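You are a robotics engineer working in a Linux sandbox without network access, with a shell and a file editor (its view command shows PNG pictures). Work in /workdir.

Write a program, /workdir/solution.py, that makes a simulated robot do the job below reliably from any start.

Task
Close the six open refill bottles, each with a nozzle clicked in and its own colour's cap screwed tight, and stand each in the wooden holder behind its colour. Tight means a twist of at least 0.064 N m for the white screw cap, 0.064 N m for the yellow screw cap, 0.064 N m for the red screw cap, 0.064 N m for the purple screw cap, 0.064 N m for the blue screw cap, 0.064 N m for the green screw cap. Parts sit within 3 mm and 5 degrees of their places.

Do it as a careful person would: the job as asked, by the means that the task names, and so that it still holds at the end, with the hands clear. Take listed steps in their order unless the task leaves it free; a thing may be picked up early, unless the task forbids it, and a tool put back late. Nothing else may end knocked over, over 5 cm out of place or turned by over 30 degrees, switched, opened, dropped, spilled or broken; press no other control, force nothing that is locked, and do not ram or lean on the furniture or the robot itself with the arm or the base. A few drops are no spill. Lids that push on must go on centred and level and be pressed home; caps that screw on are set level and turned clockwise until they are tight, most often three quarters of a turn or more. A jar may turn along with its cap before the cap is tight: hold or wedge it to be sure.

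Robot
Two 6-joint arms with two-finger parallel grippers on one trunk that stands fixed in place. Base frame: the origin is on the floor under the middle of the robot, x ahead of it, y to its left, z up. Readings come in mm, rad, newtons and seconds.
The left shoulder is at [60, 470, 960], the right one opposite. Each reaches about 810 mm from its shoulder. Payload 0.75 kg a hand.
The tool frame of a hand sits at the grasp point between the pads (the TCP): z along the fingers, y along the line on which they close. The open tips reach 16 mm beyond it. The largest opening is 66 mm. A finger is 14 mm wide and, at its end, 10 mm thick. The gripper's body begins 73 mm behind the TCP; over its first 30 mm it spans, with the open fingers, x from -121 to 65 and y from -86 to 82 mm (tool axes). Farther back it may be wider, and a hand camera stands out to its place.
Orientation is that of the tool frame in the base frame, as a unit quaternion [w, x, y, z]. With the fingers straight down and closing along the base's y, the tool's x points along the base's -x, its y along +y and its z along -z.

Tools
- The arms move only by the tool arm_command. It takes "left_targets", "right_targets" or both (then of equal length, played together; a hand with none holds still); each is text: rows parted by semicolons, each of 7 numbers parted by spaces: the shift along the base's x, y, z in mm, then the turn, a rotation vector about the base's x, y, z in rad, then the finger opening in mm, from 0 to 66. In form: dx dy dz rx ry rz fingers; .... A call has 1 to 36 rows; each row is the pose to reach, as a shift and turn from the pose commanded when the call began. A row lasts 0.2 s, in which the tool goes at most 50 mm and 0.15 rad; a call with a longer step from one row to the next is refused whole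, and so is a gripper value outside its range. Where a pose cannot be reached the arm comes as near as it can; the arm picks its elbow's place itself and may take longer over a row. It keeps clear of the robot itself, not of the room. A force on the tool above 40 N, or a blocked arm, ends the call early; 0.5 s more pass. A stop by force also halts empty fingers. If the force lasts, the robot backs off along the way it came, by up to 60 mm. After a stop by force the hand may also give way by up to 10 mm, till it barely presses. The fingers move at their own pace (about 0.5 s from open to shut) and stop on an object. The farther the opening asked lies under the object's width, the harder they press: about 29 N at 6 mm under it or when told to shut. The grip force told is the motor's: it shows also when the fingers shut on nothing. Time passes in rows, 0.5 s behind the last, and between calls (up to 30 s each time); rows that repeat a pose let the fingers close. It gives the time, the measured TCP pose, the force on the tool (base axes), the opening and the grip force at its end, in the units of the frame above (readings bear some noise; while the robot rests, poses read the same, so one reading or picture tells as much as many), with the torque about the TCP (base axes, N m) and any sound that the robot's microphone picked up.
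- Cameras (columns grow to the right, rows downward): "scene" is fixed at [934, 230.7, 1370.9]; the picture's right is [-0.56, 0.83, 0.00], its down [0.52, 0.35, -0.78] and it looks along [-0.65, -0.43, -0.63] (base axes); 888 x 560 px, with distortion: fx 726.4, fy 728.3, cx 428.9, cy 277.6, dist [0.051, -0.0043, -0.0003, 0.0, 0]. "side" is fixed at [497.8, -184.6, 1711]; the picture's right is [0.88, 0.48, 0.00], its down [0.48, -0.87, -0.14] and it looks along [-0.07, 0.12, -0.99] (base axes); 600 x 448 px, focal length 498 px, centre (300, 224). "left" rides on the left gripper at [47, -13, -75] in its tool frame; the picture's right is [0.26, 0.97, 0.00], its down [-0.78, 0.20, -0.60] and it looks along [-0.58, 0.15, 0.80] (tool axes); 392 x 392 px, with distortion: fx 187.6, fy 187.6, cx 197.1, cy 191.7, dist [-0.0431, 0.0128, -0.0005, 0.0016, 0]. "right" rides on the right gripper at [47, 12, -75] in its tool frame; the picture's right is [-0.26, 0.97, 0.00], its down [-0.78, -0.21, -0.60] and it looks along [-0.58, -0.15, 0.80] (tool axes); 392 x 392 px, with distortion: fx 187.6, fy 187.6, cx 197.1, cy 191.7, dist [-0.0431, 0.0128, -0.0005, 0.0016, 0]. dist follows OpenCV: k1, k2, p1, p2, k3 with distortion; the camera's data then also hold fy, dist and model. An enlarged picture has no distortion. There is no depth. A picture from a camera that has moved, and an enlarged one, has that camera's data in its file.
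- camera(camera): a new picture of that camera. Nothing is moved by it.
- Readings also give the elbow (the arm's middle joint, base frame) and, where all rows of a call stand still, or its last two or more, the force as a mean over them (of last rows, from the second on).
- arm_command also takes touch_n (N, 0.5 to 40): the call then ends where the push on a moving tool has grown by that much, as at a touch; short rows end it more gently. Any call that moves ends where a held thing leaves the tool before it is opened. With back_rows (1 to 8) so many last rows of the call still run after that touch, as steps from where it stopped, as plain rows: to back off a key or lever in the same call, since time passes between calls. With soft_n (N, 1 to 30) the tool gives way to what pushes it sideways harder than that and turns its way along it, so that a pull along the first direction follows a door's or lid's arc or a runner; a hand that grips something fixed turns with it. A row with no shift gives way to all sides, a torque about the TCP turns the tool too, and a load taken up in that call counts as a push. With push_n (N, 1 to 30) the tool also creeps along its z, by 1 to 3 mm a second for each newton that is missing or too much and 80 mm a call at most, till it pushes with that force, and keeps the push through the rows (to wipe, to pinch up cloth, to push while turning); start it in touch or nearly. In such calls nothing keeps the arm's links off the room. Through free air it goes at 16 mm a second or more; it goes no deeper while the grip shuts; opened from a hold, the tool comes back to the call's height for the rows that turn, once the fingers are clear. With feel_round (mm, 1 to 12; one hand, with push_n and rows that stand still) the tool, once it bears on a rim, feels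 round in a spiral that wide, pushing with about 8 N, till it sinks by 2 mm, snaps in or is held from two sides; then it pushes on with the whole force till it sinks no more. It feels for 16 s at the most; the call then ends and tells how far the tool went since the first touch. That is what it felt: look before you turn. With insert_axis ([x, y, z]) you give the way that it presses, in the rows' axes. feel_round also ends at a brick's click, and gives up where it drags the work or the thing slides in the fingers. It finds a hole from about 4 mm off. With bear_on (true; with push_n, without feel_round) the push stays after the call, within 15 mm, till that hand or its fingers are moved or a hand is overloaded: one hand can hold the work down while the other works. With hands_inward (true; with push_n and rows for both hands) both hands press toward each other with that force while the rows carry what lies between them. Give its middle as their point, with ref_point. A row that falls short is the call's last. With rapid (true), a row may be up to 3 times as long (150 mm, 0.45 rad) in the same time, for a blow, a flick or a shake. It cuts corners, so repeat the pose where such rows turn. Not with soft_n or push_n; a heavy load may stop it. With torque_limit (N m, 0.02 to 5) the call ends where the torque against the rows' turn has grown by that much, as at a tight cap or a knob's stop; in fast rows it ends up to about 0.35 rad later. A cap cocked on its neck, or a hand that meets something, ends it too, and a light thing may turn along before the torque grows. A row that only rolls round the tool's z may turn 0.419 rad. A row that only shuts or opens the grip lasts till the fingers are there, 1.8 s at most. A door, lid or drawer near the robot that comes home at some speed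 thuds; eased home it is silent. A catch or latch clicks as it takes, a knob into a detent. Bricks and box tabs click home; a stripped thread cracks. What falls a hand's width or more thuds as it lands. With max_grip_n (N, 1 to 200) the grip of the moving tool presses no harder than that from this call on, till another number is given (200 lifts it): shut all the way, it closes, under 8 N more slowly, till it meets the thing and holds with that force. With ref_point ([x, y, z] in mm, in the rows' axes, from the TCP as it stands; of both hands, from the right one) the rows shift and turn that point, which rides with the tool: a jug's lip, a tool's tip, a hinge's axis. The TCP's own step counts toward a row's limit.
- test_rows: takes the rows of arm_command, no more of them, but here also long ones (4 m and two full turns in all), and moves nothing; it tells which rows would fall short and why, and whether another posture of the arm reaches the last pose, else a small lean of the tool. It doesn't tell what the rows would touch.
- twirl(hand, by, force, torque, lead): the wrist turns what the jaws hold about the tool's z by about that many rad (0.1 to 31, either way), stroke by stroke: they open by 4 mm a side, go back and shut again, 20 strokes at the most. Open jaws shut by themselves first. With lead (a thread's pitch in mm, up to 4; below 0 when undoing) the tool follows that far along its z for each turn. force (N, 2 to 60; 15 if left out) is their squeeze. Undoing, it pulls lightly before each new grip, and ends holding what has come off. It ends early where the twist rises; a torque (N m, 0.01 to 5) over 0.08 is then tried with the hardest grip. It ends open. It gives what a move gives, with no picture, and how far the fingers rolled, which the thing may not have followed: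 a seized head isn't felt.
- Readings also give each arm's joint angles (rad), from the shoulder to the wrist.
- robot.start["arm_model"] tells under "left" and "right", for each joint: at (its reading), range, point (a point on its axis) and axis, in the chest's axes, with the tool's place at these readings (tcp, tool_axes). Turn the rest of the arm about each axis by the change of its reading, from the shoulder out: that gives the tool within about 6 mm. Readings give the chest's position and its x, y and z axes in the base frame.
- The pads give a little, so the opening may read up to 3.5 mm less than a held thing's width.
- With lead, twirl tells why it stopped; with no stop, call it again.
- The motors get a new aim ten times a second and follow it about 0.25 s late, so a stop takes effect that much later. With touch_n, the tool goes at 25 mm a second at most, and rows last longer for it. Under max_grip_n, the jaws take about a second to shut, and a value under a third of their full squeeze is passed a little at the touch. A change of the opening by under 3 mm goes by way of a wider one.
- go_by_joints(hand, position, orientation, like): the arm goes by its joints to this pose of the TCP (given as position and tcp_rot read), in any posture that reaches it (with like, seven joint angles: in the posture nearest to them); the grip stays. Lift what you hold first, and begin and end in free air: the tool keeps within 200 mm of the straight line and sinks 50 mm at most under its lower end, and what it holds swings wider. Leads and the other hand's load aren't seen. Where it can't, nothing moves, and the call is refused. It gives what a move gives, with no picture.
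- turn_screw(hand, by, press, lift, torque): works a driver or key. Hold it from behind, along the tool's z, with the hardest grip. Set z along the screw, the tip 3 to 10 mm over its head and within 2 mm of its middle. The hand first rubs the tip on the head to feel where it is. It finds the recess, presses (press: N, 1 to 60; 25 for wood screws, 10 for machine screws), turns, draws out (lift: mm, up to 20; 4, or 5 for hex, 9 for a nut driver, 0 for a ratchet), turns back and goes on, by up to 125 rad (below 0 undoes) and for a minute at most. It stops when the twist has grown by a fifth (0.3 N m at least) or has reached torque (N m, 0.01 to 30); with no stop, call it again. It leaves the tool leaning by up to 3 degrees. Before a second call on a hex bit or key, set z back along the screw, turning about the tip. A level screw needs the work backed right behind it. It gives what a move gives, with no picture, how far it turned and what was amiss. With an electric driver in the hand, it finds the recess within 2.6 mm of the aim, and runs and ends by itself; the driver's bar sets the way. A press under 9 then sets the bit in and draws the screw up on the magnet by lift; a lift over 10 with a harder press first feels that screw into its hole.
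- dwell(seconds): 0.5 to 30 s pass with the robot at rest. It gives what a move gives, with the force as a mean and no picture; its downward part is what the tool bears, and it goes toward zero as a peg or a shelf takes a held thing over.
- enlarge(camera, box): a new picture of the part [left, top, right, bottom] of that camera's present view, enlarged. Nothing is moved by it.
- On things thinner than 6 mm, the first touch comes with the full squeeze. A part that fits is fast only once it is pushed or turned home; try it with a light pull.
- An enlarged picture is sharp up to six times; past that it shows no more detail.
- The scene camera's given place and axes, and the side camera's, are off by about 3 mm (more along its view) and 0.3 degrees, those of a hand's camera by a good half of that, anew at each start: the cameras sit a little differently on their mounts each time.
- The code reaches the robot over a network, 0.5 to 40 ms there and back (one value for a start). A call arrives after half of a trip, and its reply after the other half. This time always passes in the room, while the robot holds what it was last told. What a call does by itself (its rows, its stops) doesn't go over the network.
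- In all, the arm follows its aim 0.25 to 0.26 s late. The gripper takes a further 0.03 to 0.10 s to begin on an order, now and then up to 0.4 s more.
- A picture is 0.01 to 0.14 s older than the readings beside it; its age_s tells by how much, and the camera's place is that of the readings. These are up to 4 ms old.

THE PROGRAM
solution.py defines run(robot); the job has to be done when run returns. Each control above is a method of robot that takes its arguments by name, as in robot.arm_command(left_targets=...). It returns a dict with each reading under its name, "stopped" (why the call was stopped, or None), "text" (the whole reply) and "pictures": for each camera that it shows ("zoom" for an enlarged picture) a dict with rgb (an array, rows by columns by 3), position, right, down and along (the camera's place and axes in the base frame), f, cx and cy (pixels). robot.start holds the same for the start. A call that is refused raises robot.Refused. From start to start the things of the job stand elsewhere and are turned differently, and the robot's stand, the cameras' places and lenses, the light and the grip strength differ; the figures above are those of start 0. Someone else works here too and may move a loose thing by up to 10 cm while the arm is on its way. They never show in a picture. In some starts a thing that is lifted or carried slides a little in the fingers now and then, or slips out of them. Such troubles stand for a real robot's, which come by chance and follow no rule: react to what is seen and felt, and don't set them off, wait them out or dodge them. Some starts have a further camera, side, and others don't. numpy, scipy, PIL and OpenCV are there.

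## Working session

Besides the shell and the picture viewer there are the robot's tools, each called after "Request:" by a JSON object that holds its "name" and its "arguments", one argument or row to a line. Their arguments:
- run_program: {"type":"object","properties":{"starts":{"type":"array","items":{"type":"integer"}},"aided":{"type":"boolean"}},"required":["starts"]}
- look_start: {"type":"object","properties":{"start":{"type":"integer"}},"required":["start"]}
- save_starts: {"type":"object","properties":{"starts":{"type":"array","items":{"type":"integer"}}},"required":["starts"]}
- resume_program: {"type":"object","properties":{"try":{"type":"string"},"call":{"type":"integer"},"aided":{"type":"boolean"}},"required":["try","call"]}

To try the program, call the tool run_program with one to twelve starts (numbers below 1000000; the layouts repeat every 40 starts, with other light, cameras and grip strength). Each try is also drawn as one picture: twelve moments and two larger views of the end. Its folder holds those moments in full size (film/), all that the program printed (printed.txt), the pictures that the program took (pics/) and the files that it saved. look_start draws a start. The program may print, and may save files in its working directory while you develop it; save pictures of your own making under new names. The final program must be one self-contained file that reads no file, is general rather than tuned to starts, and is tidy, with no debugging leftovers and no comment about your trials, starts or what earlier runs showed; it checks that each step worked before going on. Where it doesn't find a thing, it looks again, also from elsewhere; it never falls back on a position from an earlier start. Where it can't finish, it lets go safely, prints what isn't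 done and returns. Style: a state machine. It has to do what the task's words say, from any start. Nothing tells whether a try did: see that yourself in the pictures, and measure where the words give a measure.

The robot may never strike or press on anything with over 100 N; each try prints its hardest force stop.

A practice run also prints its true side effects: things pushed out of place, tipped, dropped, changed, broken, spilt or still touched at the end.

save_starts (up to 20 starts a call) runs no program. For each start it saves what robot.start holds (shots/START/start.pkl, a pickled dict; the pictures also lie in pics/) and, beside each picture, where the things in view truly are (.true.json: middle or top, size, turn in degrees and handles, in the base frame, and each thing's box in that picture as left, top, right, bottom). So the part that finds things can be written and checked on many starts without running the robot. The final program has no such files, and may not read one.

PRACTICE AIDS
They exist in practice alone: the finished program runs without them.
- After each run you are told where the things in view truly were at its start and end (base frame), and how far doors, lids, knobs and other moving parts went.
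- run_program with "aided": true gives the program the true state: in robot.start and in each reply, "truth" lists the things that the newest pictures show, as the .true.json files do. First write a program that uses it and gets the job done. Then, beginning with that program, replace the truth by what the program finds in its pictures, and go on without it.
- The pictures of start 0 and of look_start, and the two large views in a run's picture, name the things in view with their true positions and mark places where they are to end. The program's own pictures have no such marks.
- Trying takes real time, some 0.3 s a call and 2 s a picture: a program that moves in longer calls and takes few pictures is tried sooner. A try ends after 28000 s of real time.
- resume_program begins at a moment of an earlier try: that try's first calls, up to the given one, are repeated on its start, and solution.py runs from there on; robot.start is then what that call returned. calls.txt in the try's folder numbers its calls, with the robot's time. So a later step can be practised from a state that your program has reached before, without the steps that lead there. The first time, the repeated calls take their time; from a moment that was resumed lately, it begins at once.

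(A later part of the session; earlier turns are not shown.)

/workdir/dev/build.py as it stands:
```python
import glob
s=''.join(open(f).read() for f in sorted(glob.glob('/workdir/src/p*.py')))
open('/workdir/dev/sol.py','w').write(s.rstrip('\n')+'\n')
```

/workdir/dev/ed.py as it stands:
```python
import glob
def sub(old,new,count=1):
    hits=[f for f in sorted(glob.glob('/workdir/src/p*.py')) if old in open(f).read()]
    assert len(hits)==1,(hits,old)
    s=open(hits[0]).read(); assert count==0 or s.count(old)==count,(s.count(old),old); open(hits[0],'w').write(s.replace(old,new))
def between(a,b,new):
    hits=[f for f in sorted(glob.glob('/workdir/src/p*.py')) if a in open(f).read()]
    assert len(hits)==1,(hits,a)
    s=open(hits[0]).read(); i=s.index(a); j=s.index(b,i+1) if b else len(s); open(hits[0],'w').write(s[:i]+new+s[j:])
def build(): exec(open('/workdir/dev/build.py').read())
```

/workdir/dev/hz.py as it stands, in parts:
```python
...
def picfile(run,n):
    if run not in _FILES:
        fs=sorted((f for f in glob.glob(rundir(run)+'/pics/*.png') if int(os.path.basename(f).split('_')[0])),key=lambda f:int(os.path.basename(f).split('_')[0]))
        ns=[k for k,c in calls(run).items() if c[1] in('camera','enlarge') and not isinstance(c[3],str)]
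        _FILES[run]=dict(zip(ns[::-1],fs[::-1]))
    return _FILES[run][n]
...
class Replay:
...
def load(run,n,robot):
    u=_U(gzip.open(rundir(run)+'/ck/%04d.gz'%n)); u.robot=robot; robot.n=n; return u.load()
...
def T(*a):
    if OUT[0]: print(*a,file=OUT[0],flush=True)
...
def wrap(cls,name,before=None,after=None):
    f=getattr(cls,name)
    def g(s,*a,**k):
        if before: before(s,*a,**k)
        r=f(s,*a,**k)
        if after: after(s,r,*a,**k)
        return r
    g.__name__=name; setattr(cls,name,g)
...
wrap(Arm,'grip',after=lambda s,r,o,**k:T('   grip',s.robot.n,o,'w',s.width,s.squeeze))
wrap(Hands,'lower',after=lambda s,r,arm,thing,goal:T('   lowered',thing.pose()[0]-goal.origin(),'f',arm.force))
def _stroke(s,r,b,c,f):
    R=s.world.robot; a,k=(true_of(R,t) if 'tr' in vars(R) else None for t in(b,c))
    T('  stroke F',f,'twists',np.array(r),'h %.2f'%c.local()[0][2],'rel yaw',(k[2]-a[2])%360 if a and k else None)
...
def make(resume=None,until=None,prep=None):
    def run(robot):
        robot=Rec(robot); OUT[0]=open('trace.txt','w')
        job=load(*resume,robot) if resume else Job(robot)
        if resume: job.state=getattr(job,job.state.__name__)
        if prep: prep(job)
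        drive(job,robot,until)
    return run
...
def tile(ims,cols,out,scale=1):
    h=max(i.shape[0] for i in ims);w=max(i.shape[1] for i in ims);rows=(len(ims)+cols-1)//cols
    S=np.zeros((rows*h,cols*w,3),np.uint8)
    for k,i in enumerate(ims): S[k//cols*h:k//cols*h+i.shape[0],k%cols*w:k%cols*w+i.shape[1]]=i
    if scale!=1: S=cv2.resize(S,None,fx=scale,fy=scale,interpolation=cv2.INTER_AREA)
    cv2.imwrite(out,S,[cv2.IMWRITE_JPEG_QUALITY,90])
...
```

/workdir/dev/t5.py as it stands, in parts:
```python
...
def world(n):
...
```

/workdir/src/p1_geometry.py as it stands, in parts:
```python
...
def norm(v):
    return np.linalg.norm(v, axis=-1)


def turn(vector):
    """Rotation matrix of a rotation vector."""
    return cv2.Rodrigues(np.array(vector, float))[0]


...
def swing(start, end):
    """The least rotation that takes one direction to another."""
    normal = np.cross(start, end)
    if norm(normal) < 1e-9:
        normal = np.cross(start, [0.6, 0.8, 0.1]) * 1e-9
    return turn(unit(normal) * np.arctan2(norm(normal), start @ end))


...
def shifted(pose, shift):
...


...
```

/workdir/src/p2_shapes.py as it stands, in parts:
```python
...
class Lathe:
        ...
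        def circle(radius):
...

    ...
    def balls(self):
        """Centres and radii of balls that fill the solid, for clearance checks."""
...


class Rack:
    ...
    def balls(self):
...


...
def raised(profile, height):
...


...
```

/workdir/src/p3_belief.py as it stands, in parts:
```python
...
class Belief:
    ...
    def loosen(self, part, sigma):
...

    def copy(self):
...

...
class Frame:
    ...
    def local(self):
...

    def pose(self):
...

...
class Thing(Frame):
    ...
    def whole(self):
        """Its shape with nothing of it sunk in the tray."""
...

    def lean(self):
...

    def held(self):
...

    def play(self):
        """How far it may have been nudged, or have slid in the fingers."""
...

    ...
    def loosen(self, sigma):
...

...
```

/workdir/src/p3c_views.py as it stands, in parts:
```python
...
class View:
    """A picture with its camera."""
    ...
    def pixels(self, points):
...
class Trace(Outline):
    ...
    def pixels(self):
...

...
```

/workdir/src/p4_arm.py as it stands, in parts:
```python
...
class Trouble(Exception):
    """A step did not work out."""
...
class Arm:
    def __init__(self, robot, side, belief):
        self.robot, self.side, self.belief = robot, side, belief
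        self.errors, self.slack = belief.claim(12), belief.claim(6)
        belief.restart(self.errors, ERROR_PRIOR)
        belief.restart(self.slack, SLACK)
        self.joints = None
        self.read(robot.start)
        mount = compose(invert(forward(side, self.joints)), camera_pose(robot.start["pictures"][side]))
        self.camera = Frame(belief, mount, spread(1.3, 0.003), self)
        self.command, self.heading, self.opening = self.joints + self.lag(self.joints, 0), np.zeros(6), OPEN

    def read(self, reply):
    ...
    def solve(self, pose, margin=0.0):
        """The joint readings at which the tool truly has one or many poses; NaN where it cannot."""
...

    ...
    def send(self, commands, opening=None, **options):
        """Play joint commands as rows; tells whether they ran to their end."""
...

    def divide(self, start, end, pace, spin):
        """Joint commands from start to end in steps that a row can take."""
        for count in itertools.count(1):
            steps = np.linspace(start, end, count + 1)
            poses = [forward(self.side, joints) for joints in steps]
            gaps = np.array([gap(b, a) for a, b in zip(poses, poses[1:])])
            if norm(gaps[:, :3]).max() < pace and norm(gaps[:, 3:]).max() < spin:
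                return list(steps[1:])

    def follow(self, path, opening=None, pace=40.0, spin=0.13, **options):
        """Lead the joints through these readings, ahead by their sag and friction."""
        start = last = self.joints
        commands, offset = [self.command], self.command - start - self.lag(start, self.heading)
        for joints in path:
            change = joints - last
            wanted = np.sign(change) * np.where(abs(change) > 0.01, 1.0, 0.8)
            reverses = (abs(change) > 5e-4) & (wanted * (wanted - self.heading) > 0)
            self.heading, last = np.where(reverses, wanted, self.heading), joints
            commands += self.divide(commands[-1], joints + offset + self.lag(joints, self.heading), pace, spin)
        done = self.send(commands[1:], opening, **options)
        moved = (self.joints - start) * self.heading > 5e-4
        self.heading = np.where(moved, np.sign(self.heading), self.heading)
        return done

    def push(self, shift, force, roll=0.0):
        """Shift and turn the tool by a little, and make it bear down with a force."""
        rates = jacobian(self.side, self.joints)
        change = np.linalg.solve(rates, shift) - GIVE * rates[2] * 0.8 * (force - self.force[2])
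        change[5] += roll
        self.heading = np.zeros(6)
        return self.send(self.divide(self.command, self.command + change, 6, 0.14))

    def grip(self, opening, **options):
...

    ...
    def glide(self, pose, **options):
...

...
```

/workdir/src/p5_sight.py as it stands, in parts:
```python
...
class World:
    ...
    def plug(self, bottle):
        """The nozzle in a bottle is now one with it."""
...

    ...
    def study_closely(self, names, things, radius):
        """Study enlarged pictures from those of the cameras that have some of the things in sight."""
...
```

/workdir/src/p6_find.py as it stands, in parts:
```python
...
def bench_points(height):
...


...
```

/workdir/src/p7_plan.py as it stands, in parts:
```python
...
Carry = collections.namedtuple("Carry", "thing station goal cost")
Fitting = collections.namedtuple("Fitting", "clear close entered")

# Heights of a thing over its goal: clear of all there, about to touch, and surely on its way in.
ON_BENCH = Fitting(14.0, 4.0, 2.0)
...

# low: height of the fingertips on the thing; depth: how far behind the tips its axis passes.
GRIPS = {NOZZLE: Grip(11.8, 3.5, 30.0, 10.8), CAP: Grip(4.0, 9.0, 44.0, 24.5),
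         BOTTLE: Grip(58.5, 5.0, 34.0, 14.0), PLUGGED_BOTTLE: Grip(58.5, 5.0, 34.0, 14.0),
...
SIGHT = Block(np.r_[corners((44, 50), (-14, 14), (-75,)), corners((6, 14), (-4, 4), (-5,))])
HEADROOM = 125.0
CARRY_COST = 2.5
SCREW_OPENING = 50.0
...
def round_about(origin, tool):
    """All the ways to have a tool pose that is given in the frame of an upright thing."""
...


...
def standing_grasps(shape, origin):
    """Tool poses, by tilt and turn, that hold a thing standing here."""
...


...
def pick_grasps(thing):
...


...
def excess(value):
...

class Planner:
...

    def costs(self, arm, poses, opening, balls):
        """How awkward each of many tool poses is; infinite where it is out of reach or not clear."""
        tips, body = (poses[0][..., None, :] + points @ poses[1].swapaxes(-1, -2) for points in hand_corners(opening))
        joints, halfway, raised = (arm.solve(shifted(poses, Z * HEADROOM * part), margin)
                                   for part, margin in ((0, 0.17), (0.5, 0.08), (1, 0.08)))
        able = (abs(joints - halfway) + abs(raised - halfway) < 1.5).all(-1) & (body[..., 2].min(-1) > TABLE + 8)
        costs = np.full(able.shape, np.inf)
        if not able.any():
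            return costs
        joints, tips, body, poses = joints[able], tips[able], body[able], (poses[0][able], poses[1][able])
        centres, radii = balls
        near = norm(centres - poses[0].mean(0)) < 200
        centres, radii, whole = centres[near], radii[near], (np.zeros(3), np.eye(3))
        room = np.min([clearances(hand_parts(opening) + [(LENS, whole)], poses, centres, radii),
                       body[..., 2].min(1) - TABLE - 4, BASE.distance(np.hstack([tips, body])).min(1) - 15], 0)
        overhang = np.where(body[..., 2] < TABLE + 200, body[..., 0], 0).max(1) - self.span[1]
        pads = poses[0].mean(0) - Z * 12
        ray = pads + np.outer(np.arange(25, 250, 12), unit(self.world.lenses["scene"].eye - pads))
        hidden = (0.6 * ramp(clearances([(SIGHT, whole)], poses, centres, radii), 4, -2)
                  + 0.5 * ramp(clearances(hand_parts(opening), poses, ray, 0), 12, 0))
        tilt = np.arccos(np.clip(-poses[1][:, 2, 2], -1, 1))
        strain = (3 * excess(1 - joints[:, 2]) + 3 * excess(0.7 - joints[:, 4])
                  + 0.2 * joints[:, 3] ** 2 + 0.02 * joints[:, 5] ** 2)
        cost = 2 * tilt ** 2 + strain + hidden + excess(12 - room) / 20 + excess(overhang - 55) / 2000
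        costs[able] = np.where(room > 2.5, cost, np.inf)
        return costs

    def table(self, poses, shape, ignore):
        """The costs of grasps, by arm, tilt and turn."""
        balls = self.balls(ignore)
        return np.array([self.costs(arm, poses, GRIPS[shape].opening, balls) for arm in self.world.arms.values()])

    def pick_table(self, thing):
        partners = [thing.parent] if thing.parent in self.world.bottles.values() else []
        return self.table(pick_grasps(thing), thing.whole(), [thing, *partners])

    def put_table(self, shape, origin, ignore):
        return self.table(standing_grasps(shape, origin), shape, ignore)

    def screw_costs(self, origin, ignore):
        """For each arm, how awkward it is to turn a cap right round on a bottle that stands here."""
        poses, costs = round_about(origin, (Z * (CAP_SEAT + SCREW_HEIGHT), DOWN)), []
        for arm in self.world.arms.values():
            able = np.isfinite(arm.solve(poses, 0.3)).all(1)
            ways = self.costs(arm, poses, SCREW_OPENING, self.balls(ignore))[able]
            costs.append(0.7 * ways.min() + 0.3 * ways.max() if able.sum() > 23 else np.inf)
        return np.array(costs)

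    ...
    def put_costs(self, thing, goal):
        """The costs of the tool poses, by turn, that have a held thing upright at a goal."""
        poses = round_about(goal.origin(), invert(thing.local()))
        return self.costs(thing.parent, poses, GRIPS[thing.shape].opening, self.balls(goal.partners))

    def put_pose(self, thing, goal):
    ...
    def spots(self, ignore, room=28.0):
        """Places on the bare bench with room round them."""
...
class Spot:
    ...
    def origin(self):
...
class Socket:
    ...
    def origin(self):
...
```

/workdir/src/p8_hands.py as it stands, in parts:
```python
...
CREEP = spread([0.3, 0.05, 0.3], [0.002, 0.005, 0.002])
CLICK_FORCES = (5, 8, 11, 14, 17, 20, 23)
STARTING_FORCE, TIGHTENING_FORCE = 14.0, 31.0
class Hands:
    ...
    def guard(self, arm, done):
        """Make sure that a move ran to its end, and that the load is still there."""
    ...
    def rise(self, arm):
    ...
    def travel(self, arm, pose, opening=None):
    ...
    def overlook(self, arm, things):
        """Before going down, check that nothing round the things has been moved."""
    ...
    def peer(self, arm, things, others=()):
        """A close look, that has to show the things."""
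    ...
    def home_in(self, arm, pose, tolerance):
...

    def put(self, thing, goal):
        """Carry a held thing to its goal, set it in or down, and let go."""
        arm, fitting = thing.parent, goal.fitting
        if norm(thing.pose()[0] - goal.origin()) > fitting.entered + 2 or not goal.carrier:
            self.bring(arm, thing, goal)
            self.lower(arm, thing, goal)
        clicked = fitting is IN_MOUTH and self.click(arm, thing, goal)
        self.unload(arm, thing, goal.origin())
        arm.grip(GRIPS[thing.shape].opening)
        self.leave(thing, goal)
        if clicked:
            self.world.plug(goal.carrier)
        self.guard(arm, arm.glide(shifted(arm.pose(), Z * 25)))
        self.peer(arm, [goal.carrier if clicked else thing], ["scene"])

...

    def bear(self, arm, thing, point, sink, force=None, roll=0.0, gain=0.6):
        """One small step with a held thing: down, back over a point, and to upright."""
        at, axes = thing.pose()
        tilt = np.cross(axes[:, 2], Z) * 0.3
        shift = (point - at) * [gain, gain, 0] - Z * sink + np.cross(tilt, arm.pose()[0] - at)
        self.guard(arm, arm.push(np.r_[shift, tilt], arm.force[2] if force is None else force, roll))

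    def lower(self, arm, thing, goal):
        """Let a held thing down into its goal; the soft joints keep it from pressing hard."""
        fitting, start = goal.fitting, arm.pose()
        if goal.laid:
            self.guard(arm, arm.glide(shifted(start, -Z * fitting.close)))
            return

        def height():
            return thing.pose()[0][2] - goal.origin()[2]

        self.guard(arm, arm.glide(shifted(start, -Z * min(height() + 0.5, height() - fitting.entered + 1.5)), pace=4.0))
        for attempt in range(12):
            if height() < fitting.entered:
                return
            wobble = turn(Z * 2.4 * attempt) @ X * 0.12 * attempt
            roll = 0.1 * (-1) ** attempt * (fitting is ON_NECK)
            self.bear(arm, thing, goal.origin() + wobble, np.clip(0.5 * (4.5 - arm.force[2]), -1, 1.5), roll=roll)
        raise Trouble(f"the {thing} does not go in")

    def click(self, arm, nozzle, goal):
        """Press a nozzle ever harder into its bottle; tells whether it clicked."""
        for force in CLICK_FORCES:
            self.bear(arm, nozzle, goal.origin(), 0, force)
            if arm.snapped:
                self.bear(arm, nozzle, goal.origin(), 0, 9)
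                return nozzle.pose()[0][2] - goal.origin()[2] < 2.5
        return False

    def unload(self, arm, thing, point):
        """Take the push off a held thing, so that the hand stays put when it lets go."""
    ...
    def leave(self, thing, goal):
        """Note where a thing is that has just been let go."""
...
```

```bash
cd /workdir/dev; cat > e.py <<'E'
from ed import *
between('# Heights of a thing over its goal','\n# low: height','''# Heights of a thing over its goal: clear of all there, about to touch, and past each rim that may catch it.
ON_BENCH = Fitting(14.0, 4.0, (2.5,))
IN_MOUTH = Fitting(15.0, 10.5, (6.9,))
ON_NECK = Fitting(38.0, 12.5, (7.0, 2.8))
IN_HOLE = Fitting(30.0, 22.5, (15.0, 2.5))
''')
sub('"clear close entered"','"clear close marks"')
sub('''    def follow(self, path, opening=None, pace=40.0, spin=0.13, **options):
        """Lead the joints through these readings, ahead by their sag and friction."""
        start = last = self.joints
        commands, offset = [self.command], self.command - start - self.lag(start, self.heading)
''','''    def follow(self, path, opening=None, pace=40.0, pressed=False):
        """Lead the joints through these readings, ahead by their sag, their friction and a trim.

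        The trim is what the command now leads by beyond that, unless the tool is pressed on something.
        """
        start, last, commands = self.joints, self.joints, [self.command]
        if not pressed:
            self.trim = self.command - start - self.lag(start, self.heading)
''')
sub('joints + offset + self.lag(joints, self.heading), pace, spin)','joints + self.trim + self.lag(joints, self.heading), pace)')
sub('self.send(commands[1:], opening, **options)','self.send(commands[1:], opening)')
sub('''self.command, self.heading, self.opening = self.joints + self.lag(self.joints, 0), np.zeros(6), OPEN''',
    '''self.command, self.opening = self.joints + self.lag(self.joints, 0), OPEN
        self.heading, self.trim = np.zeros((2, 6))''')
sub('def divide(self, start, end, pace, spin):','def divide(self, start, end, pace):')
sub('.max() < spin:','.max() < 0.135:')
sub('self.command + change, 6, 0.14))','self.command + change, 6))')
between('    def put(self, thing, goal):','    def bear(self, arm, thing','''    def aim(self, thing, goal, height, tool=None):
        """The tool's pose that has a held thing this high over its goal, turned like a given pose or its own."""
        if goal.laid:
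            return shifted(goal.laid, Z * height)
        (point, held), (_, axes) = thing.local(), tool or thing.parent.pose()
        upright = swing(axes @ held[:, 2], Z) @ axes
        return goal.origin() - upright @ point + Z * height, upright

    def height(self, thing, goal):
        return thing.parent.pose()[0][2] - self.aim(thing, goal, 0)[0][2]

    def put(self, thing, goal):
        """Carry a held thing to its goal, set it in or down, and let go."""
        arm, fitting = thing.parent, goal.fitting
        if norm(thing.pose()[0] - goal.origin()) > fitting.marks[-1] + 1.5 or not goal.carrier:
            self.bring(arm, thing, goal)
            self.lower(arm, thing, goal)
        clicked = fitting is IN_MOUTH and self.click(arm, thing, goal)
        self.unload(arm, thing, goal.origin())
        arm.grip(GRIPS[thing.shape].opening)
        self.leave(thing, goal)
        if clicked:
            self.world.plug(goal.carrier)
        self.guard(arm, arm.glide(shifted(arm.pose(), Z * 25)))
        self.peer(arm, [goal.carrier if clicked else thing], ["scene"])

    def bring(self, arm, thing, goal):
        """Bring a held thing to just over its goal."""
        self.rise(arm)
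        thing.loosen(CREEP)
        self.world.study_closely([arm.side], [thing], 45)
        self.travel(arm, self.aim(thing, goal, 0, goal.laid or self.planner.put_pose(thing, goal)))
        thing.loosen(CREEP)
        self.overlook(arm, [thing, *goal.partners])
        if self.height(thing, goal) > goal.fitting.clear:
            self.home_in(arm, self.aim(thing, goal, goal.fitting.clear), 2.0)
        self.peer(arm, [thing, *goal.partners], self.world.fixed)
        self.home_in(arm, self.aim(thing, goal, goal.fitting.close), 1.4)

    def sink(self, arm, thing, goal, mark, offset):
        """Aim a held thing a little under a height; the soft joints keep it from pressing hard on a rim."""
        self.guard(arm, arm.glide(shifted(self.aim(thing, goal, mark - 3.5), offset), pace=4.0))
        return self.height(thing, goal) < mark

    def lower(self, arm, thing, goal):
        """Let a held thing down into its goal; while it lands on a rim, lift it and try beside."""
        for attempt in range(MOST_DABS):
            offset = turn(Z * 2.4 * attempt) @ X * 0.05 * attempt
            if goal.carrier and attempt % 4 == 0:
                goal.carrier.loosen(0.15 * goal.carrier.play() * (attempt > 0))
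                self.peer(arm, [thing, *goal.partners], ["scene"])
            if goal.carrier:
                self.home_in(arm, shifted(self.aim(thing, goal, goal.fitting.close), offset), 0.9)
            if all(self.sink(arm, thing, goal, mark, offset) for mark in goal.fitting.marks):
                return
            self.guard(arm, arm.glide(self.aim(thing, goal, goal.fitting.close), pace=6.0, pressed=True))
        raise Trouble(f"the {thing} does not go in")

''')
between('    def lower(self, arm, thing, goal):\n        """Let a held thing down into its goal; the soft','    def click(self','')
sub("CLICK_FORCES = ","MOST_DABS = 20\nCLICK_FORCES = ")
build()
E
python3 e.py; grep -n "spin\|entered\|\*\*options" ../src/*.py; python3 - <<'E'
import re
s=open('/workdir/dev/hz.py').read()
s=s.replace("def _stroke(","wrap(Hands,'sink',after=lambda s,r,arm,thing,goal,mark,off:T('   sink',s.world.robot.n,mark,r,thing.pose()[0]-goal.origin(),'f',arm.force))\ndef _stroke(")
s=s.replace("wrap(Hands,'lower',after=lambda s,r,arm,thing,goal:T('   lowered',thing.pose()[0]-goal.origin(),'f',arm.force))\n","")
open('/workdir/dev/hz.py','w').write(s)
E
cat > ../solution.py <<'E'
import sys; sys.path.insert(0,'/workdir/dev')
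from hz import *
def prep(job):
    for a in job.world.arms.values(): a.trim=np.zeros(6)
run=make(('025',308),until=lambda job: job.failures.total()>0,prep=prep)
E
```

```text
../src/p4_arm.py:93:    def send(self, commands, opening=None, **options):
../src/p4_arm.py:100:            reply = self.robot.arm_command(**{self.side + "_targets": rows}, **options)
../src/p4_arm.py:144:    def grip(self, opening, **options):
../src/p4_arm.py:145:        return self.send([self.command], opening, **options)
../src/p4_arm.py:158:    def glide(self, pose, **options):
../src/p4_arm.py:159:        return self.follow(self.line(pose), **options)
```

Request:
{"name": "resume_program", "arguments": {
  "try": "025_start0",
  "call": 308,
  "aided": true
}}

```text
start 0: the program ran to its end; ended at 341 s after 20 calls; force stops 0; side effects: none; picture: runs/027_start0/film.png
truly, at the start (base frame, mm): wooden bottle holder middle [582.0, -60.0, 762.0], turned -92.0 degrees; white refill bottle middle [497.0, -163.0, 785.0], turned -93.0 degrees; yellow refill bottle middle [502.0, 71.0, 785.0], turned -84.0 degrees; red refill bottle middle [476.0, -318.0, 785.0], turned 101.0 degrees; purple refill bottle middle [496.0, -60.0, 785.0], turned -61.0 degrees; blue refill bottle middle [498.0, -242.0, 785.0], turned -79.0 degrees; green refill bottle middle [513.0, -115.0, 785.0], turned -66.0 degrees; dropper nozzle middle [553.0, -274.0, 770.0], turned -90.0 degrees; white screw cap middle [409.0, -42.0, 770.0], turned -102.0 degrees; dropper nozzle middle [553.0, -308.0, 770.0], turned -90.0 degrees; yellow screw cap middle [451.0, -249.0, 770.0], turned -81.0 degrees; dropper nozzle middle [553.0, -342.0, 770.0], turned -90.0 degrees; red screw cap middle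 [497.0, 5.0, 770.0], turned -166.0 degrees; dropper nozzle middle [587.0, -274.0, 770.0], turned -90.0 degrees; purple screw cap middle [401.0, -325.0, 770.0], turned -96.0 degrees; dropper nozzle middle [587.0, -308.0, 770.0], turned -90.0 degrees
truly, at the end (base frame, mm): wooden bottle holder middle [582.0, -60.0, 762.0], turned -92.0 degrees; white refill bottle middle [494.0, -165.0, 785.0], turned -94.0 degrees; yellow refill bottle middle [431.0, 40.0, 785.0], turned -72.0 degrees; red refill bottle middle [477.0, -318.0, 785.0], turned 101.0 degrees; purple refill bottle middle [498.0, -57.0, 785.0], turned -61.0 degrees; blue refill bottle middle [498.0, -240.0, 785.0], turned -79.0 degrees; green refill bottle middle [513.0, -114.0, 785.0], turned -66.0 degrees; dropper nozzle middle [494.0, -165.0, 827.0], turned -104.0 degrees; white screw cap middle [409.0, -42.0, 770.0], turned -102.0 degrees; dropper nozzle middle [477.0, -318.0, 828.0], turned -102.0 degrees; yellow screw cap middle [431.0, 40.0, 832.0], turned -33.0 degrees; dropper nozzle middle [431.0, 40.0, 827.0], turned -114.0 degrees; red screw cap middle [497.0, 5.0, 770.0], turned -166.0 degrees; dropper nozzle middle [498.0, -57.0, 828.0], turned -81.0 degrees; purple screw cap middle [401.0, -325.0, 770.0], turned -96.0 degrees; dropper nozzle middle [499.0, -240.0, 828.0], turned -74.0 degrees
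328 Trouble: the cap on the yellow bottle cannot be turned where it stands.
```

```bash
cd /workdir; grep -v -e 'pic ' runs/027_start0/trace.txt | cut -c1-170 | tail -22; cd dev; cat > d6.py <<'E'
from hz import *
R=Replay('027'); job=load('027',328,R); P=job.planner; W=job.world
b,c=W.bottles['yellow'],W.caps['yellow']
print(b.pose(),c.pose())
for ig in ([b,c],[b]):
  print(P.screw_costs(b.pose()[0],ig))
poses=round_about(b.pose()[0],(Z*(CAP_SEAT+SCREW_HEIGHT),DOWN))
for arm in W.arms.values():
    print(np.isfinite(arm.solve(poses,0.3)).all(1).sum(), P.costs(arm,poses,SCREW_OPENING,P.balls([b,c])))
    print(arm.solve(poses,0.0)[::5])
for t in W.things: print(t,t.pose()[0])
E
python3 d6.py
```

```text
== 308 deliver ('yellow', 'cap') t=325 real=0 cpu=1
  put yellow cap to yellow bottle [431.  40. 812.]
   settle 315 [ 0.    0.91 -1.07] [-0.16 -0.44  0.12] fz -0.4
   peer yC:[0.9 -0.6 -0.3]t0/1 yB:[0.1 -1.4 0.0]t0/0 local [ 7.89  0.05 18.86] [-22.97  -0.16]
   settle 318 [-0.09 -0.91  1.6 ] [-0.11  0.13 -0.01] fz 1.7
   peer yC:[1.0 -0.6 -0.4]t0/0 yB:[0.2 -1.4 0.0]t0/0 local [ 7.93  0.03 18.79] [-23.02  -0.13]
   settle 321 [ 0.14 -0.5  -0.27] [ 0.09 -0.02  0.1 ] fz 0.7
   sink 322 7.0 True [0.53 0.64 3.64] f [-0.6 -0.2  0.3]
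   sink 323 2.8 True [0.42 0.6  0.3 ] f [0.7 0.6 4.2]
   bear 324 F 0 off [-0.03  0.67  0.3 ] lean 0.3 f [-1.  -2.5  1.2] mz 0.0 w 24.1 q5 0.13
   grip 325 44.0 w 44.1 0.0
   peer yC:[0.5 -1.0 -0.0]t0/1 local [ 0.13 -0.14 61.98] [-0.65 -0.08]
== 328 screw ('yellow', 'screw') t=341 real=34 cpu=6
PRINT Trouble: the cap on the yellow bottle cannot be turned where it stands.
END 328 real=34 cpu=6
(array([430.6 ,  41.17, 749.96]), array([[ 1.,  0.,  0.],
       [ 0.,  1., -0.],
       [-0.,  0.,  1.]])) (array([430.73,  41.03, 811.94]), array([[ 1.  , -0.  , -0.01],
       [-0.  ,  1.  , -0.  ],
       [ 0.01,  0.  ,  1.  ]]))
[inf inf]
[inf inf]
26 [inf inf inf inf inf inf inf inf inf inf inf inf inf inf inf inf inf inf inf inf inf inf inf inf inf inf inf inf inf inf]
[[-0.89  0.95  0.83  0.08  1.38 -0.95]
 [-0.89  0.95  0.83  0.08  1.38 -2.  ]
 [-0.89  0.95  0.83  0.08  1.38 -3.04]
 [-0.89  0.95  0.83  0.08  1.38  2.19]
 [-0.89  0.95  0.83  0.08  1.38  1.15]
 [-0.89  0.95  0.83  0.08  1.38  0.1 ]]
0 [inf inf inf inf inf inf inf inf inf inf inf inf inf inf inf inf inf inf inf inf inf inf inf inf inf inf inf inf inf inf]
[[nan nan nan nan nan nan]
 [nan nan nan nan nan nan]
 [nan nan nan nan nan nan]
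 [nan nan nan nan nan nan]
 [nan nan nan nan nan nan]
 [nan nan nan nan nan nan]]
holder [581.58 -58.92 749.97]
red bottle [ 476.43 -317.84  749.99]
yellow bottle [430.6   41.17 749.96]
green bottle [ 513.1  -112.62  749.94]
blue bottle [ 497.85 -239.51  749.84]
purple bottle [497.88 -56.19 749.98]
white bottle [ 494.03 -165.01  750.01]
red cap [496.78   7.   750.16]
yellow cap [430.73  41.03 811.94]
green cap [ 423.66 -165.44  749.91]
blue cap [ 439.15 -101.46  750.09]
purple cap [ 401.4  -324.11  749.85]
white cap [408.2  -40.71 750.16]
```

```bash
cd /workdir/dev; cat > e.py <<'E'
from ed import *
sub('HEADROOM = 125.0\n','HEADROOM = TABLE + 122\n')
sub('''    def costs(self, arm, poses, opening, balls):
        """How awkward each of many tool poses is; infinite where it is out of reach or not clear."""
''','''    def costs(self, arm, poses, opening, balls, foot):
        """How awkward each of many tool poses is, with a load whose foot is this high; infinite if impossible."""
''')
sub('Z * HEADROOM * part','Z * (HEADROOM - foot) * part')
sub("joints, tips, body, poses = joints[able], tips[able], body[able], (poses[0][able], poses[1][able])",
    "joints, raised, tips, body, *poses = (array[able] for array in (joints, raised, tips, body, *poses))")
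sub('''        strain = (3 * excess(1 - joints[:, 2]) + 3 * excess(0.7 - joints[:, 4])
''','''        strain = (3 * excess(1 - joints[:, 2]) + 3 * excess(0.7 - joints[:, 4]) + 30 * excess(0.62 - raised[:, 2])
''')
sub('''    def table(self, poses, shape, ignore):
        """The costs of grasps, by arm, tilt and turn."""
        balls = self.balls(ignore)
        return np.array([self.costs(arm, poses, GRIPS[shape].opening, balls) for arm in self.world.arms.values()])
''','''    def table(self, poses, shape, ignore, foot=TABLE):
        """The costs of grasps, by arm, tilt and turn."""
        balls, opening = self.balls(ignore), GRIPS[shape].opening
        return np.array([self.costs(arm, poses, opening, balls, foot) for arm in self.world.arms.values()])
''')
sub('''return self.table(pick_grasps(thing), thing.whole(), [thing, *partners])''',
    '''foot = thing.pose()[0][2] if thing.lean() < 0.7 else TABLE
        return self.table(pick_grasps(thing), thing.whole(), [thing, *partners], foot)''')
sub('return self.table(standing_grasps(shape, origin), shape, ignore)','return self.table(standing_grasps(shape, origin), shape, ignore, origin[2])')
sub('SCREW_OPENING, self.balls(ignore))[able]','SCREW_OPENING, self.balls(ignore), origin[2] + CAP_SEAT)[able]')
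sub('GRIPS[thing.shape].opening, self.balls(goal.partners))','GRIPS[thing.shape].opening, self.balls(goal.partners), goal.origin()[2])')
sub('''    def grip(self, opening, **options):
        return self.send([self.command], opening, **options)''','''    def grip(self, opening):
        return self.send([self.command], opening)''')
sub('def send(self, commands, opening=None, **options):','def send(self, commands, opening=None):')
sub('rows}, **options)','rows})')
build()
E
python3 e.py; cat > ../solution.py <<'E'
import sys; sys.path.insert(0,'/workdir/dev')
from hz import *
run=make(('027',328),until=lambda job: job.failures.total()>0)
E
cat ../runs/027_start0/calls.txt | tail -3
```

```text
326 340.8 s arm_command
327 340.8 s enlarge
328 341.4 s enlarge
```

Request:
{"name": "resume_program", "arguments": {
  "try": "027_start0",
  "call": 328,
  "aided": true
}}

```text
start 0: the program ran to its end; ended at 934 s after 497 calls; force stops 0; side effects: rb purple on the floor; rb purple nozzle on the floor; picture: runs/028_start0/film.png
truly, at the start (base frame, mm): wooden bottle holder middle [582.0, -60.0, 762.0], turned -92.0 degrees; white refill bottle middle [497.0, -163.0, 785.0], turned -93.0 degrees; yellow refill bottle middle [502.0, 71.0, 785.0], turned -84.0 degrees; red refill bottle middle [476.0, -318.0, 785.0], turned 101.0 degrees; purple refill bottle middle [496.0, -60.0, 785.0], turned -61.0 degrees; blue refill bottle middle [498.0, -242.0, 785.0], turned -79.0 degrees; green refill bottle middle [513.0, -115.0, 785.0], turned -66.0 degrees; dropper nozzle middle [553.0, -274.0, 770.0], turned -90.0 degrees; white screw cap middle [409.0, -42.0, 770.0], turned -102.0 degrees; dropper nozzle middle [553.0, -308.0, 770.0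], turned -90.0 degrees; yellow screw cap middle [451.0, -249.0, 770.0], turned -81.0 degrees; dropper nozzle middle [553.0, -342.0, 770.0], turned -90.0 degrees; red screw cap middle [497.0, 5.0, 770.0], turned -166.0 degrees; dropper nozzle middle [587.0, -274.0, 770.0], turned -90.0 degrees; purple screw cap middle [401.0, -325.0, 770.0], turned -96.0 degrees; dropper nozzle middle [587.0, -308.0, 770.0], turned -90.0 degrees
truly, at the end (base frame, mm): wooden bottle holder middle [582.0, -61.0, 762.0], turned -92.0 degrees; white refill bottle middle [593.0, 51.0, 791.0], turned 33.0 degrees; yellow refill bottle middle [592.0, 5.0, 791.0], turned 77.0 degrees; red refill bottle middle [589.0, -39.0, 791.0], turned -106.0 degrees; purple refill bottle middle [453.0, -541.0, 14.0], turned -40.0 degrees; blue refill bottle middle [498.0, -240.0, 785.0], turned -79.0 degrees; green refill bottle middle [513.0, -114.0, 785.0], turned -66.0 degrees; dropper nozzle middle [593.0, 51.0, 833.0], turned 23.0 degrees; white screw cap middle [593.0, 51.0, 832.0], turned 37.0 degrees; dropper nozzle middle [589.0, -39.0, 834.0], turned 50.0 degrees; yellow screw cap middle [592.0, 5.0, 832.0], turned 117.0 degrees; dropper nozzle middle [592.0, 5.0, 833.0], turned 35.0 degrees; red screw cap middle [589.0, -39.0, 832.0], turned 70.0 degrees; dropper nozzle middle [426.0, -574.0, 14.0], turned -41.0 degrees; purple screw cap middle [401.0, -325.0, 770.0], turned -96.0 degrees; dropper nozzle middle [499.0, -240.0, 828.0], turned -74.0 degrees
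825 Trouble: the purple bottle does not show where it should be.
```

```bash
cd /workdir; grep -v -e 'pic ' -e settle runs/028_start0/trace.txt | cut -c1-150 | head -90
```

```text
== 328 screw ('yellow', 'screw') t=341 real=0 cpu=1
  take yellow cap left at [431.  41. 812.] tilt 0 q [-0.89  0.94  0.82  0.08  1.39 -2.62] cost 0.3
   peer yC:[0.4 -1.1 -0.0]t0/0 local [ 0.14 -0.13 61.98] [-0.4   0.17]
   peer yC:[0.4 -1.1 -0.0]t0/0 local [ 0.13 -0.14 61.98] [-0.32  0.17]
   grip 341 0 w 24.0 29.2
   bear 342 F 7.0 off [-0.73 -0.02  0.11] lean 0.4 f [ 1.4 -1.   0. ] mz -0.05 w 24.0 q5 -2.63
   bear 343 F 14.0 off [-2.78  1.67  0.03] lean 0.3 f [ 1.2 -1.5  5. ] mz -0.04 w 24.0 q5 -2.63
   bear 344 F 14.0 off [-2.59  1.46 -0.23] lean 0.7 f [-3.3  4.9 12.4] mz 0.01 w 24.0 q5 -2.11
   bear 345 F 14.0 off [-2.2   0.97 -0.32] lean 1.1 f [-4.9  6.1 12.9] mz -0.01 w 24.0 q5 -1.58
   bear 346 F 14.0 off [-1.41  0.39 -0.56] lean 0.8 f [-2.2  2.9 13.9] mz 0.02 w 24.0 q5 -1.07
   bear 347 F 14.0 off [-0.88 -0.01 -1.09] lean 0.7 f [-1.2  0.9 13.3] mz 0.04 w 24.0 q5 -0.55
   bear 348 F 14.0 off [-0.35 -0.31 -1.32] lean 0.5 f [ 0.8 -0.3 17. ] mz 0.06 w 24.0 q5 -0.03
   bear 349 F 14.0 off [ 0.35 -0.79 -1.34] lean 0.4 f [ 0.  -0.2 12.9] mz 0.02 w 24.0 q5 0.49
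   bear 350 F 14.0 off [ 0.3  -0.77 -1.5 ] lean 0.5 f [ 2.1 -0.9 14.9] mz 0.03 w 24.0 q5 1.01
   bear 351 F 14.0 off [ 0.55 -0.7  -1.76] lean 0.5 f [ 0.3 -1.2 12.8] mz 0.06 w 24.0 q5 1.53
   bear 352 F 14.0 off [ 0.55 -0.59 -2.09] lean 0.6 f [ 1.9 -3.3 14.6] mz 0.03 w 24.0 q5 2.06
   bear 353 F 14.0 off [ 0.48 -0.48 -2.23] lean 0.6 f [-1.7  0.   8.5] mz 0.03 w 24.0 q5 2.58
   bear 354 F 0 off [-0.28  0.52 -2.25] lean 0.3 f [-3.7  3.8  2.8] mz -0.02 w 24.0 q5 2.58
   grip 355 50.0 w 50.0 0.0
   peer yC:[0.9 -1.5 0.5]t0/1 yB:[0.7 -1.6 0.0]t0/0 local [ 0.    0.17 59.42] [-0.58 -0.89]
  stroke F 14.0 twists [ 0.01 -0.01  0.02  0.04  0.06  0.02  0.03  0.06  0.03  0.03] h 59.42 rel yaw 111.0
== 358 screw ('yellow', 'screw') t=375 real=55 cpu=5
  take yellow cap left at [430.  42. 809.] tilt 0 q [-0.89  0.94  0.84  0.08  1.38 -2.62] cost 0.3
   peer yC:[0.8 -1.6 0.3]t0/1 local [ 0.06  0.18 59.64] [-0.46 -0.69]
   peer yC:[0.8 -1.6 0.3]t0/1 local [ 0.06  0.15 59.68] [-0.31 -0.59]
   grip 371 0 w 23.9 29.1
   bear 372 F 15.5 off [-0.81  0.19 -0.18] lean 0.2 f [ 4.1 -4.3  6.8] mz 0.02 w 23.9 q5 -2.63
   bear 373 F 31.0 off [-1.    0.65 -0.1 ] lean 0.2 f [ 2.  -3.  16.7] mz 0.0 w 23.9 q5 -2.63
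   bear 374 F 31.0 off [-1.45  1.05 -0.44] lean 0.3 f [ 0.5  0.6 21.1] mz 0.01 w 23.9 q5 -2.11
   bear 375 F 31.0 off [-1.32  0.85 -0.91] lean 0.3 f [ 2.6 -2.6 27.3] mz 0.06 w 23.9 q5 -1.59
   bear 376 F 31.0 off [-2.09  0.47 -2.3 ] lean 0.5 f [-1.9  3.7 28.6] mz 0.07 w 23.9 q5 -1.08
   bear 377 F 31.0 off [-2.12  0.41 -4.22] lean 0.6 f [-3.3  3.5 29.3] mz 0.05 w 24.1 q5 -0.55
   bear 378 F 31.0 off [-1.96  0.35 -4.97] lean 0.6 f [-2.9  3.3 29.5] mz 0.01 w 24.1 q5 -0.04
   bear 379 F 31.0 off [-1.54 -0.58 -6.35] lean 0.5 f [ 0.   0.1 30.7] mz 0.03 w 24.1 q5 0.48
   bear 380 F 31.0 off [-2.04 -0.59 -6.91] lean 0.6 f [-0.8  1.5 33.6] mz 0.03 w 23.9 q5 1.00
   bear 381 F 31.0 off [-2.13 -0.55 -7.22] lean 0.7 f [-1.4 -0.5 32.5] mz 0.04 w 23.9 q5 1.52
   bear 382 F 31.0 off [-2.19 -0.43 -7.6 ] lean 0.8 f [-1.2  1.8 31.3] mz 0.04 w 23.9 q5 2.05
   bear 383 F 31.0 off [-1.96 -0.16 -7.77] lean 0.8 f [-0.9  0.1 32. ] mz 0.06 w 23.9 q5 2.57
   bear 384 F 0 off [-1.03 -1.07 -7.75] lean 0.5 f [-2.3 -0.6 12.7] mz 0.01 w 23.9 q5 2.57
   bear 385 F 0 off [ 1.37 -2.25 -7.67] lean 0.2 f [-0.1 -0.4  5.3] mz 0.03 w 23.9 q5 2.57
   bear 386 F 0 off [ 1.28 -2.01 -7.67] lean 0.3 f [ 2.8 -5.8  4.2] mz 0.04 w 23.9 q5 2.57
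   grip 387 50.0 w 49.8 0.1
   peer yC:[1.3 -1.0 0.9]t0/1 yB:[1.1 -1.1 0.0]t0/0 local [-0.06  0.15 57.02] [-0.43 -0.89]
  stroke F 31.0 twists [0.01 0.06 0.07 0.05 0.01 0.03 0.03 0.04 0.04 0.06] h 57.02 rel yaw 179.0
== 390 screw ('yellow', 'screw') t=415 real=108 cpu=9
  take yellow cap left at [433.  39. 807.] tilt 0 q [-0.89  0.96  0.8   0.08  1.39 -2.62] cost 0.3
   peer yC:[1.1 -1.1 0.6]t0/1 local [ 0.08  0.2  57.32] [-0.31 -0.68]
   peer yC:[1.0 -1.1 0.6]t0/1 local [ 0.06  0.17 57.33] [-0.2  -0.62]
   grip 402 0 w 24.5 28.8
   bear 403 F 15.5 off [-1.01  0.97  0.5 ] lean 0.1 f [ 5.  -5.4  5.9] mz -0.05 w 24.5 q5 -2.62
   bear 404 F 31.0 off [-1.39  1.5   0.07] lean 0.1 f [ 2.6 -2.2 17.4] mz -0.03 w 24.5 q5 -2.62
   bear 405 F 31.0 off [-1.14  1.82 -0.1 ] lean 0.4 f [ 1.5 -0.2 22.8] mz 0.02 w 24.5 q5 -2.11
   bear 406 F 31.0 off [-1.85  1.8  -0.26] lean 0.4 f [-1.2  1.2 25.8] mz 0.03 w 24.5 q5 -1.59
   bear 407 F 31.0 off [-2.58  1.18 -1.4 ] lean 0.6 f [-2.1  4.5 29.8] mz 0.03 w 24.5 q5 -1.07
   bear 408 F 31.0 off [-2.35  1.18 -2.82] lean 0.6 f [-3.5  5.9 29.5] mz 0.09 w 24.5 q5 -0.55
   bear 409 F 31.0 off [-1.92  1.22 -4.87] lean 0.5 f [-3.2  4.9 29.2] mz 0.15 w 24.6 q5 -0.04
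   bear 410 F 31.0 off [-2.29  2.63 -8.26] lean 1.2 f [-3.7  4.4 30.4] mz 0.16 w 24.1 q5 0.47
   bear 411 F 31.0 off [ 0.1   1.53 -8.26] lean 0.8 f [-0.7  3.9 36.5] mz 0.17 w 24.1 q5 0.99
   bear 412 F 31.0 off [ 2.42  1.13 -8.29] lean 0.6 f [-2.5  5.1 30. ] mz 0.17 w 24.1 q5 1.50
   bear 413 F 31.0 off [ 4.43  0.91 -8.52] lean 0.3 f [ 3.  -0.2 32.2] mz 0.19 w 24.1 q5 2.02
   bear 414 F 31.0 off [ 4.96 -0.1  -8.13] lean 0.1 f [ 4.  -2.3 30.4] mz 0.16 w 24.1 q5 2.54
   bear 415 F 0 off [ 4.34 -0.24 -8.03] lean 0.4 f [ 2.9  0.4 10.5] mz 0.04 w 24.1 q5 2.55
   bear 416 F 0 off [ 2.95 -0.4  -8.21] lean 0.4 f [ 4.6 -1.6  5.5] mz 0.01 w 24.1 q5 2.55
   bear 417 F 0 off [-0.48 -1.16 -8.18] lean 0.3 f [ 4.9 -4.9  3.7] mz 0.0 w 24.1 q5 2.55
   grip 418 50.0 w 50.3 0.0
   peer yC:[1.2 -1.2 0.1]t0/1 yB:[0.9 -1.3 0.0]t0/0 local [-0.05  0.13 55.86] [-0.59 -0.66]
  stroke F 31.0 twists [0.02 0.03 0.03 0.09 0.15 0.16 0.17 0.17 0.19 0.16] h 55.86 rel yaw 39.0
== 421 plan_shelving ('yellow', 'shelve') t=454 real=164 cpu=12
== 421 take ('yellow', 'shelve') t=454 real=164 cpu=12
  take yellow bottle left at [432.  38. 750.] tilt 40 q [-1.12  0.93  1.05  0.83  1.24  1.26] cost 1.1
   peer yB:[0.9 -1.3 0.0]t0/0
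   peer yB:[0.9 -1.3 0.0]t0/0
   grip 430 0 w 24.2 28.3
== 430 deliver ('yellow', 'shelve') t=465 real=179 cpu=15
  put yellow bottle to holder [590.   8. 755.]
   peer yB:[0.3 -1.4 0.2]t0/0 local [-41.    -0.03  60.74] [36.74 -0.15]
   peer yB:[0.3 -1.7 -0.3]t0/0 local [-41.05  -0.09  60.77] [36.75 -0.11]
   sink 451 15.0 True [-1.66  1.47  7.57] f [-3.   2.9 -0.5]
   sink 452 2.5 True [ 1.81 -1.39  1.99] f [-0.9  0.5  1.1]
   grip 453 44.0 w 44.0 0.2
   peer yB:[0.4 -1.9 0.2]t0/0 local [ 7.27 66.77  5.84] [-0.26 -0.19]
== 456 plan_cap ('red', 'cap') t=489 real=250 cpu=24
== 456 take ('red', 'cap') t=489 real=254 cpu=27
  take red cap right at [497.   7. 750.] tilt 40 q [ 0.98  1.12  0.84 -0.75  0.97  1.38] cost 4.5
   peer rC:[0.2 -1.6 -0.3]t0/0
   peer rC:[0.2 -1.6 -0.3]t0/0
   grip 469 0 w 24.0 29.0
== 469 deliver ('red', 'cap') t=513 real=279 cpu=30
  put red cap to red bottle [ 476. -318.  812.]
   peer rC:[-0.0 -0.2 -0.3]t1/0 rB:[0.5 -0.3 0.0]t0/0 local [11.57  0.06 16.06] [-36.96  -0.12]
```

```bash
cd /workdir; grep -e stroke -e '==' -e sink -e '!' runs/028_start0/trace.txt | cut -c1-130 | sed -n 10,70p; tail -42 runs/028_start0/trace.txt | cut -c1-170
```

```text
   sink 451 15.0 True [-1.66  1.47  7.57] f [-3.   2.9 -0.5]
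   sink 452 2.5 True [ 1.81 -1.39  1.99] f [-0.9  0.5  1.1]
== 456 plan_cap ('red', 'cap') t=489 real=250 cpu=24
== 456 take ('red', 'cap') t=489 real=254 cpu=27
== 469 deliver ('red', 'cap') t=513 real=279 cpu=30
   sink 483 7.0 True [-0.48 -0.2   3.53] f [-0.4 -1.   1.1]
   sink 484 2.8 True [1.54 0.03 0.49] f [0.5 0.3 1.2]
== 488 screw ('red', 'screw') t=533 real=328 cpu=39
  stroke F 14.0 twists [0.05 0.02 0.01 0.02 0.04 0.06 0.04 0.03 0.02 0.03] h 59.08 rel yaw 242.0
== 515 screw ('red', 'screw') t=564 real=385 cpu=44
  stroke F 31.0 twists [ 0.03  0.05 -0.02  0.01 -0.02  0.02  0.02  0.02  0.03  0.02] h 54.01 rel yaw 306.0
== 543 screw ('red', 'screw') t=602 real=448 cpu=50
  stroke F 31.0 twists [0.07 0.03 0.01 0.07 0.12 0.16 0.19 0.21 0.16 0.18] h 53.43 rel yaw 177.0
== 571 plan_shelving ('red', 'shelve') t=641 real=516 cpu=56
== 571 take ('red', 'shelve') t=641 real=517 cpu=56
== 585 deliver ('red', 'shelve') t=661 real=540 cpu=60
   sink 602 15.0 False [ 2.01  1.13 16.37] f [-2.3 -3.   5.4]
   sink 605 15.0 True [-0.44 -1.01 10.65] f [-1.5 -0.5  1.6]
   sink 606 2.5 True [ 0.08 -0.12  1.45] f [-2.6 -2.3  3.7]
== 610 plan_cap ('white', 'cap') t=691 real=615 cpu=71
== 610 take ('white', 'cap') t=691 real=619 cpu=75
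== 619 deliver ('white', 'cap') t=704 real=636 cpu=78
   sink 631 2.5 True [-0.71  0.27  1.07] f [ 0.  -0.1  1.1]
== 635 plan_cap ('white', 'cap') t=719 real=676 cpu=83
== 635 take ('white', 'cap') t=719 real=677 cpu=83
== 648 deliver ('white', 'cap') t=731 real=694 cpu=85
   sink 664 7.0 True [-0.1  -1.17  2.38] f [-2.4 -2.6  0.8]
   sink 665 2.8 True [ 0.36 -1.34 -0.97] f [-2.8 -3.6  2.4]
== 669 screw ('white', 'screw') t=748 real=735 cpu=91
  stroke F 14.0 twists [0.05 0.02 0.01 0.05 0.02 0.05 0.07 0.07 0.05 0.  ] h 59.38 rel yaw 74.0
== 698 screw ('white', 'screw') t=781 real=793 cpu=93
  stroke F 31.0 twists [0.04 0.02 0.05 0.05 0.06 0.07 0.05 0.02 0.02 0.04] h 57.13 rel yaw 142.0
== 726 screw ('white', 'screw') t=817 real=845 cpu=96
  stroke F 31.0 twists [0.02 0.01 0.03 0.08 0.14 0.14 0.18 0.22 0.15 0.13] h 56.01 rel yaw 4.0
== 757 plan_shelving ('white', 'shelve') t=856 real=897 cpu=99
== 757 take ('white', 'shelve') t=856 real=898 cpu=100
== 767 deliver ('white', 'shelve') t=872 real=915 cpu=102
   sink 788 15.0 False [ 3.04 -2.8  17.95] f [-1.3  3.3  9. ]
   sink 792 15.0 True [-0.03  0.28 10.18] f [-3.3  3.1 -0.2]
   sink 793 2.5 True [ 1.47 -0.19  1.18] f [ 0.2  0.2 -0.2]
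== 797 plan_cap ('purple', 'cap') t=901 real=981 cpu=109
== 797 take ('purple', 'cap') t=901 real=984 cpu=112
== 807 deliver ('purple', 'cap') t=919 real=1000 cpu=114
   sink 818 2.5 True [-1.07 -0.15 -2.01] f [ 0.3 -0.4  0.3]
   ! 819 None ['heard: thud, thud, thud']
   settle 787 [ 0.77 -0.51  1.11] [ 0.13 -0.18 -0.36] fz 0.7
   sink 788 15.0 False [ 3.04 -2.8  17.95] f [-1.3  3.3  9. ]
   settle 791 [0.55 0.62 0.29] [-0.12 -0.39  0.08] fz -2.0
   sink 792 15.0 True [-0.03  0.28 10.18] f [-3.3  3.1 -0.2]
   sink 793 2.5 True [ 1.47 -0.19  1.18] f [ 0.2  0.2 -0.2]
   grip 794 44.0 w 44.0 0.1
    pic 796 scene f2917 H89~ rB83 yB81 wB87~
    pic 797 left f309 H83~ rB58~ yB66~ wB75
   peer wB:[0.1 -1.3 0.2]t0/0 local [  6.72 112.64   5.91] [-0.13 -0.11]
== 797 plan_cap ('purple', 'cap') t=901 real=981 cpu=109
== 797 take ('purple', 'cap') t=901 real=984 cpu=112
  take purple bottle right at [498. -56. 750.] tilt 16 q [ 0.75  0.89  0.98 -0.04  1.08  0.15] cost 0.2
    pic 801 right f188 H64 rB78~ yB57 gB72 pB76 wB68~
    pic 802 scene f1954 H90~ rB77 yB72 gB76 bB78 pB72 wB65~ gC72 bC83 pC50~
    pic 804 right f361 H73~ rB69~ yB0~ gB86~ pB70
   peer pB:[0.3 -0.9 0.0]t0/0
   settle 805 [-0.47  0.28  1.2 ] [ 0.23 -0.03  0.16] fz 1.8
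    pic 806 right f324 H81~ rB65~ yB52~ gB80~ pB69 wB88~
   peer pB:[0.3 -0.9 0.0]t0/0
   settle 806 [-0.54  0.13  1.26] [ 0.25 -0.06  0.13] fz 1.8
   grip 807 0 w 14.4 29.7
== 807 deliver ('purple', 'cap') t=919 real=1000 cpu=114
  put purple bottle to None [ 518. -466.  750.]
    pic 809 right f452 H79~ gB36~ pB82
    pic 809 right f452 H80~ gB41~ pB83
    pic 812 right f188 H70~ gB77~ bB72 pB74
    pic 813 scene f2176 pB89
   settle 814 [0.19 0.78 0.78] [ 0.18 -0.09  0.3 ] fz 0.9
    pic 815 scene f4154 pB91
    pic 816 right f321 pB78
   peer pB:[-0.3 -0.7 0.1]t0/0 local [21.34  0.14 72.18] [-15.77  -0.12]
   settle 817 [0.63 0.3  0.22] [ 0.17 -0.11 -0.02] fz 0.5
   sink 818 2.5 True [-1.07 -0.15 -2.01] f [ 0.3 -0.4  0.3]
   ! 819 None ['heard: thud, thud, thud']
   grip 819 34.0 w 33.7 0.0
    pic 821 scene f4151 pB0
    pic 822 right f361 pB0
    pic 823 right f291 pB0
    pic 824 scene f3396 pB0
    pic 825 side f2481 pB0~
PRINT Trouble: the purple bottle does not show where it should be.
END 825 real=1041 cpu=119
```

```bash
cd /workdir/dev; cat > d7.py <<'E'
from hz import *
def bare_pic(job,v,out):
    P=job.planner; im=v.rgb[...,::-1].copy(); px=v.pixels(bench_points(TABLE))[::3,::3].reshape(-1,2)
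    s,b=P.shown[::3,::3].ravel(),P.bare[::3,::3].ravel()
    for p,s_,b_ in zip(px,s,b):
        if s_+b_>0: cv2.circle(im,(int(p[0]),int(p[1])),1,(0,255,0) if b_>=0.7*s_ else (0,0,255),-1)
    for sp in P.spots([]): p=v.pixels(sp); cv2.circle(im,(int(p[0]),int(p[1])),4,(255,0,255),-1)
    return im
if __name__=='__main__':
    R=Replay('028'); job=load('028',797,R); st=pickle.load(open('/workdir/shots/0/start.pkl','rb'))
    ims=[bare_pic(job,View(st['pictures'][n],job.world.cameras[n]),0) for n in('scene','side')]
    ims.append(cv2.imread(picfile('028',813))); ims.append(cv2.imread(picfile('028',812)))
    tile(ims,2,'/workdir/view/a.jpg')
E
python3 d7.py
```

```text
(no output)
```

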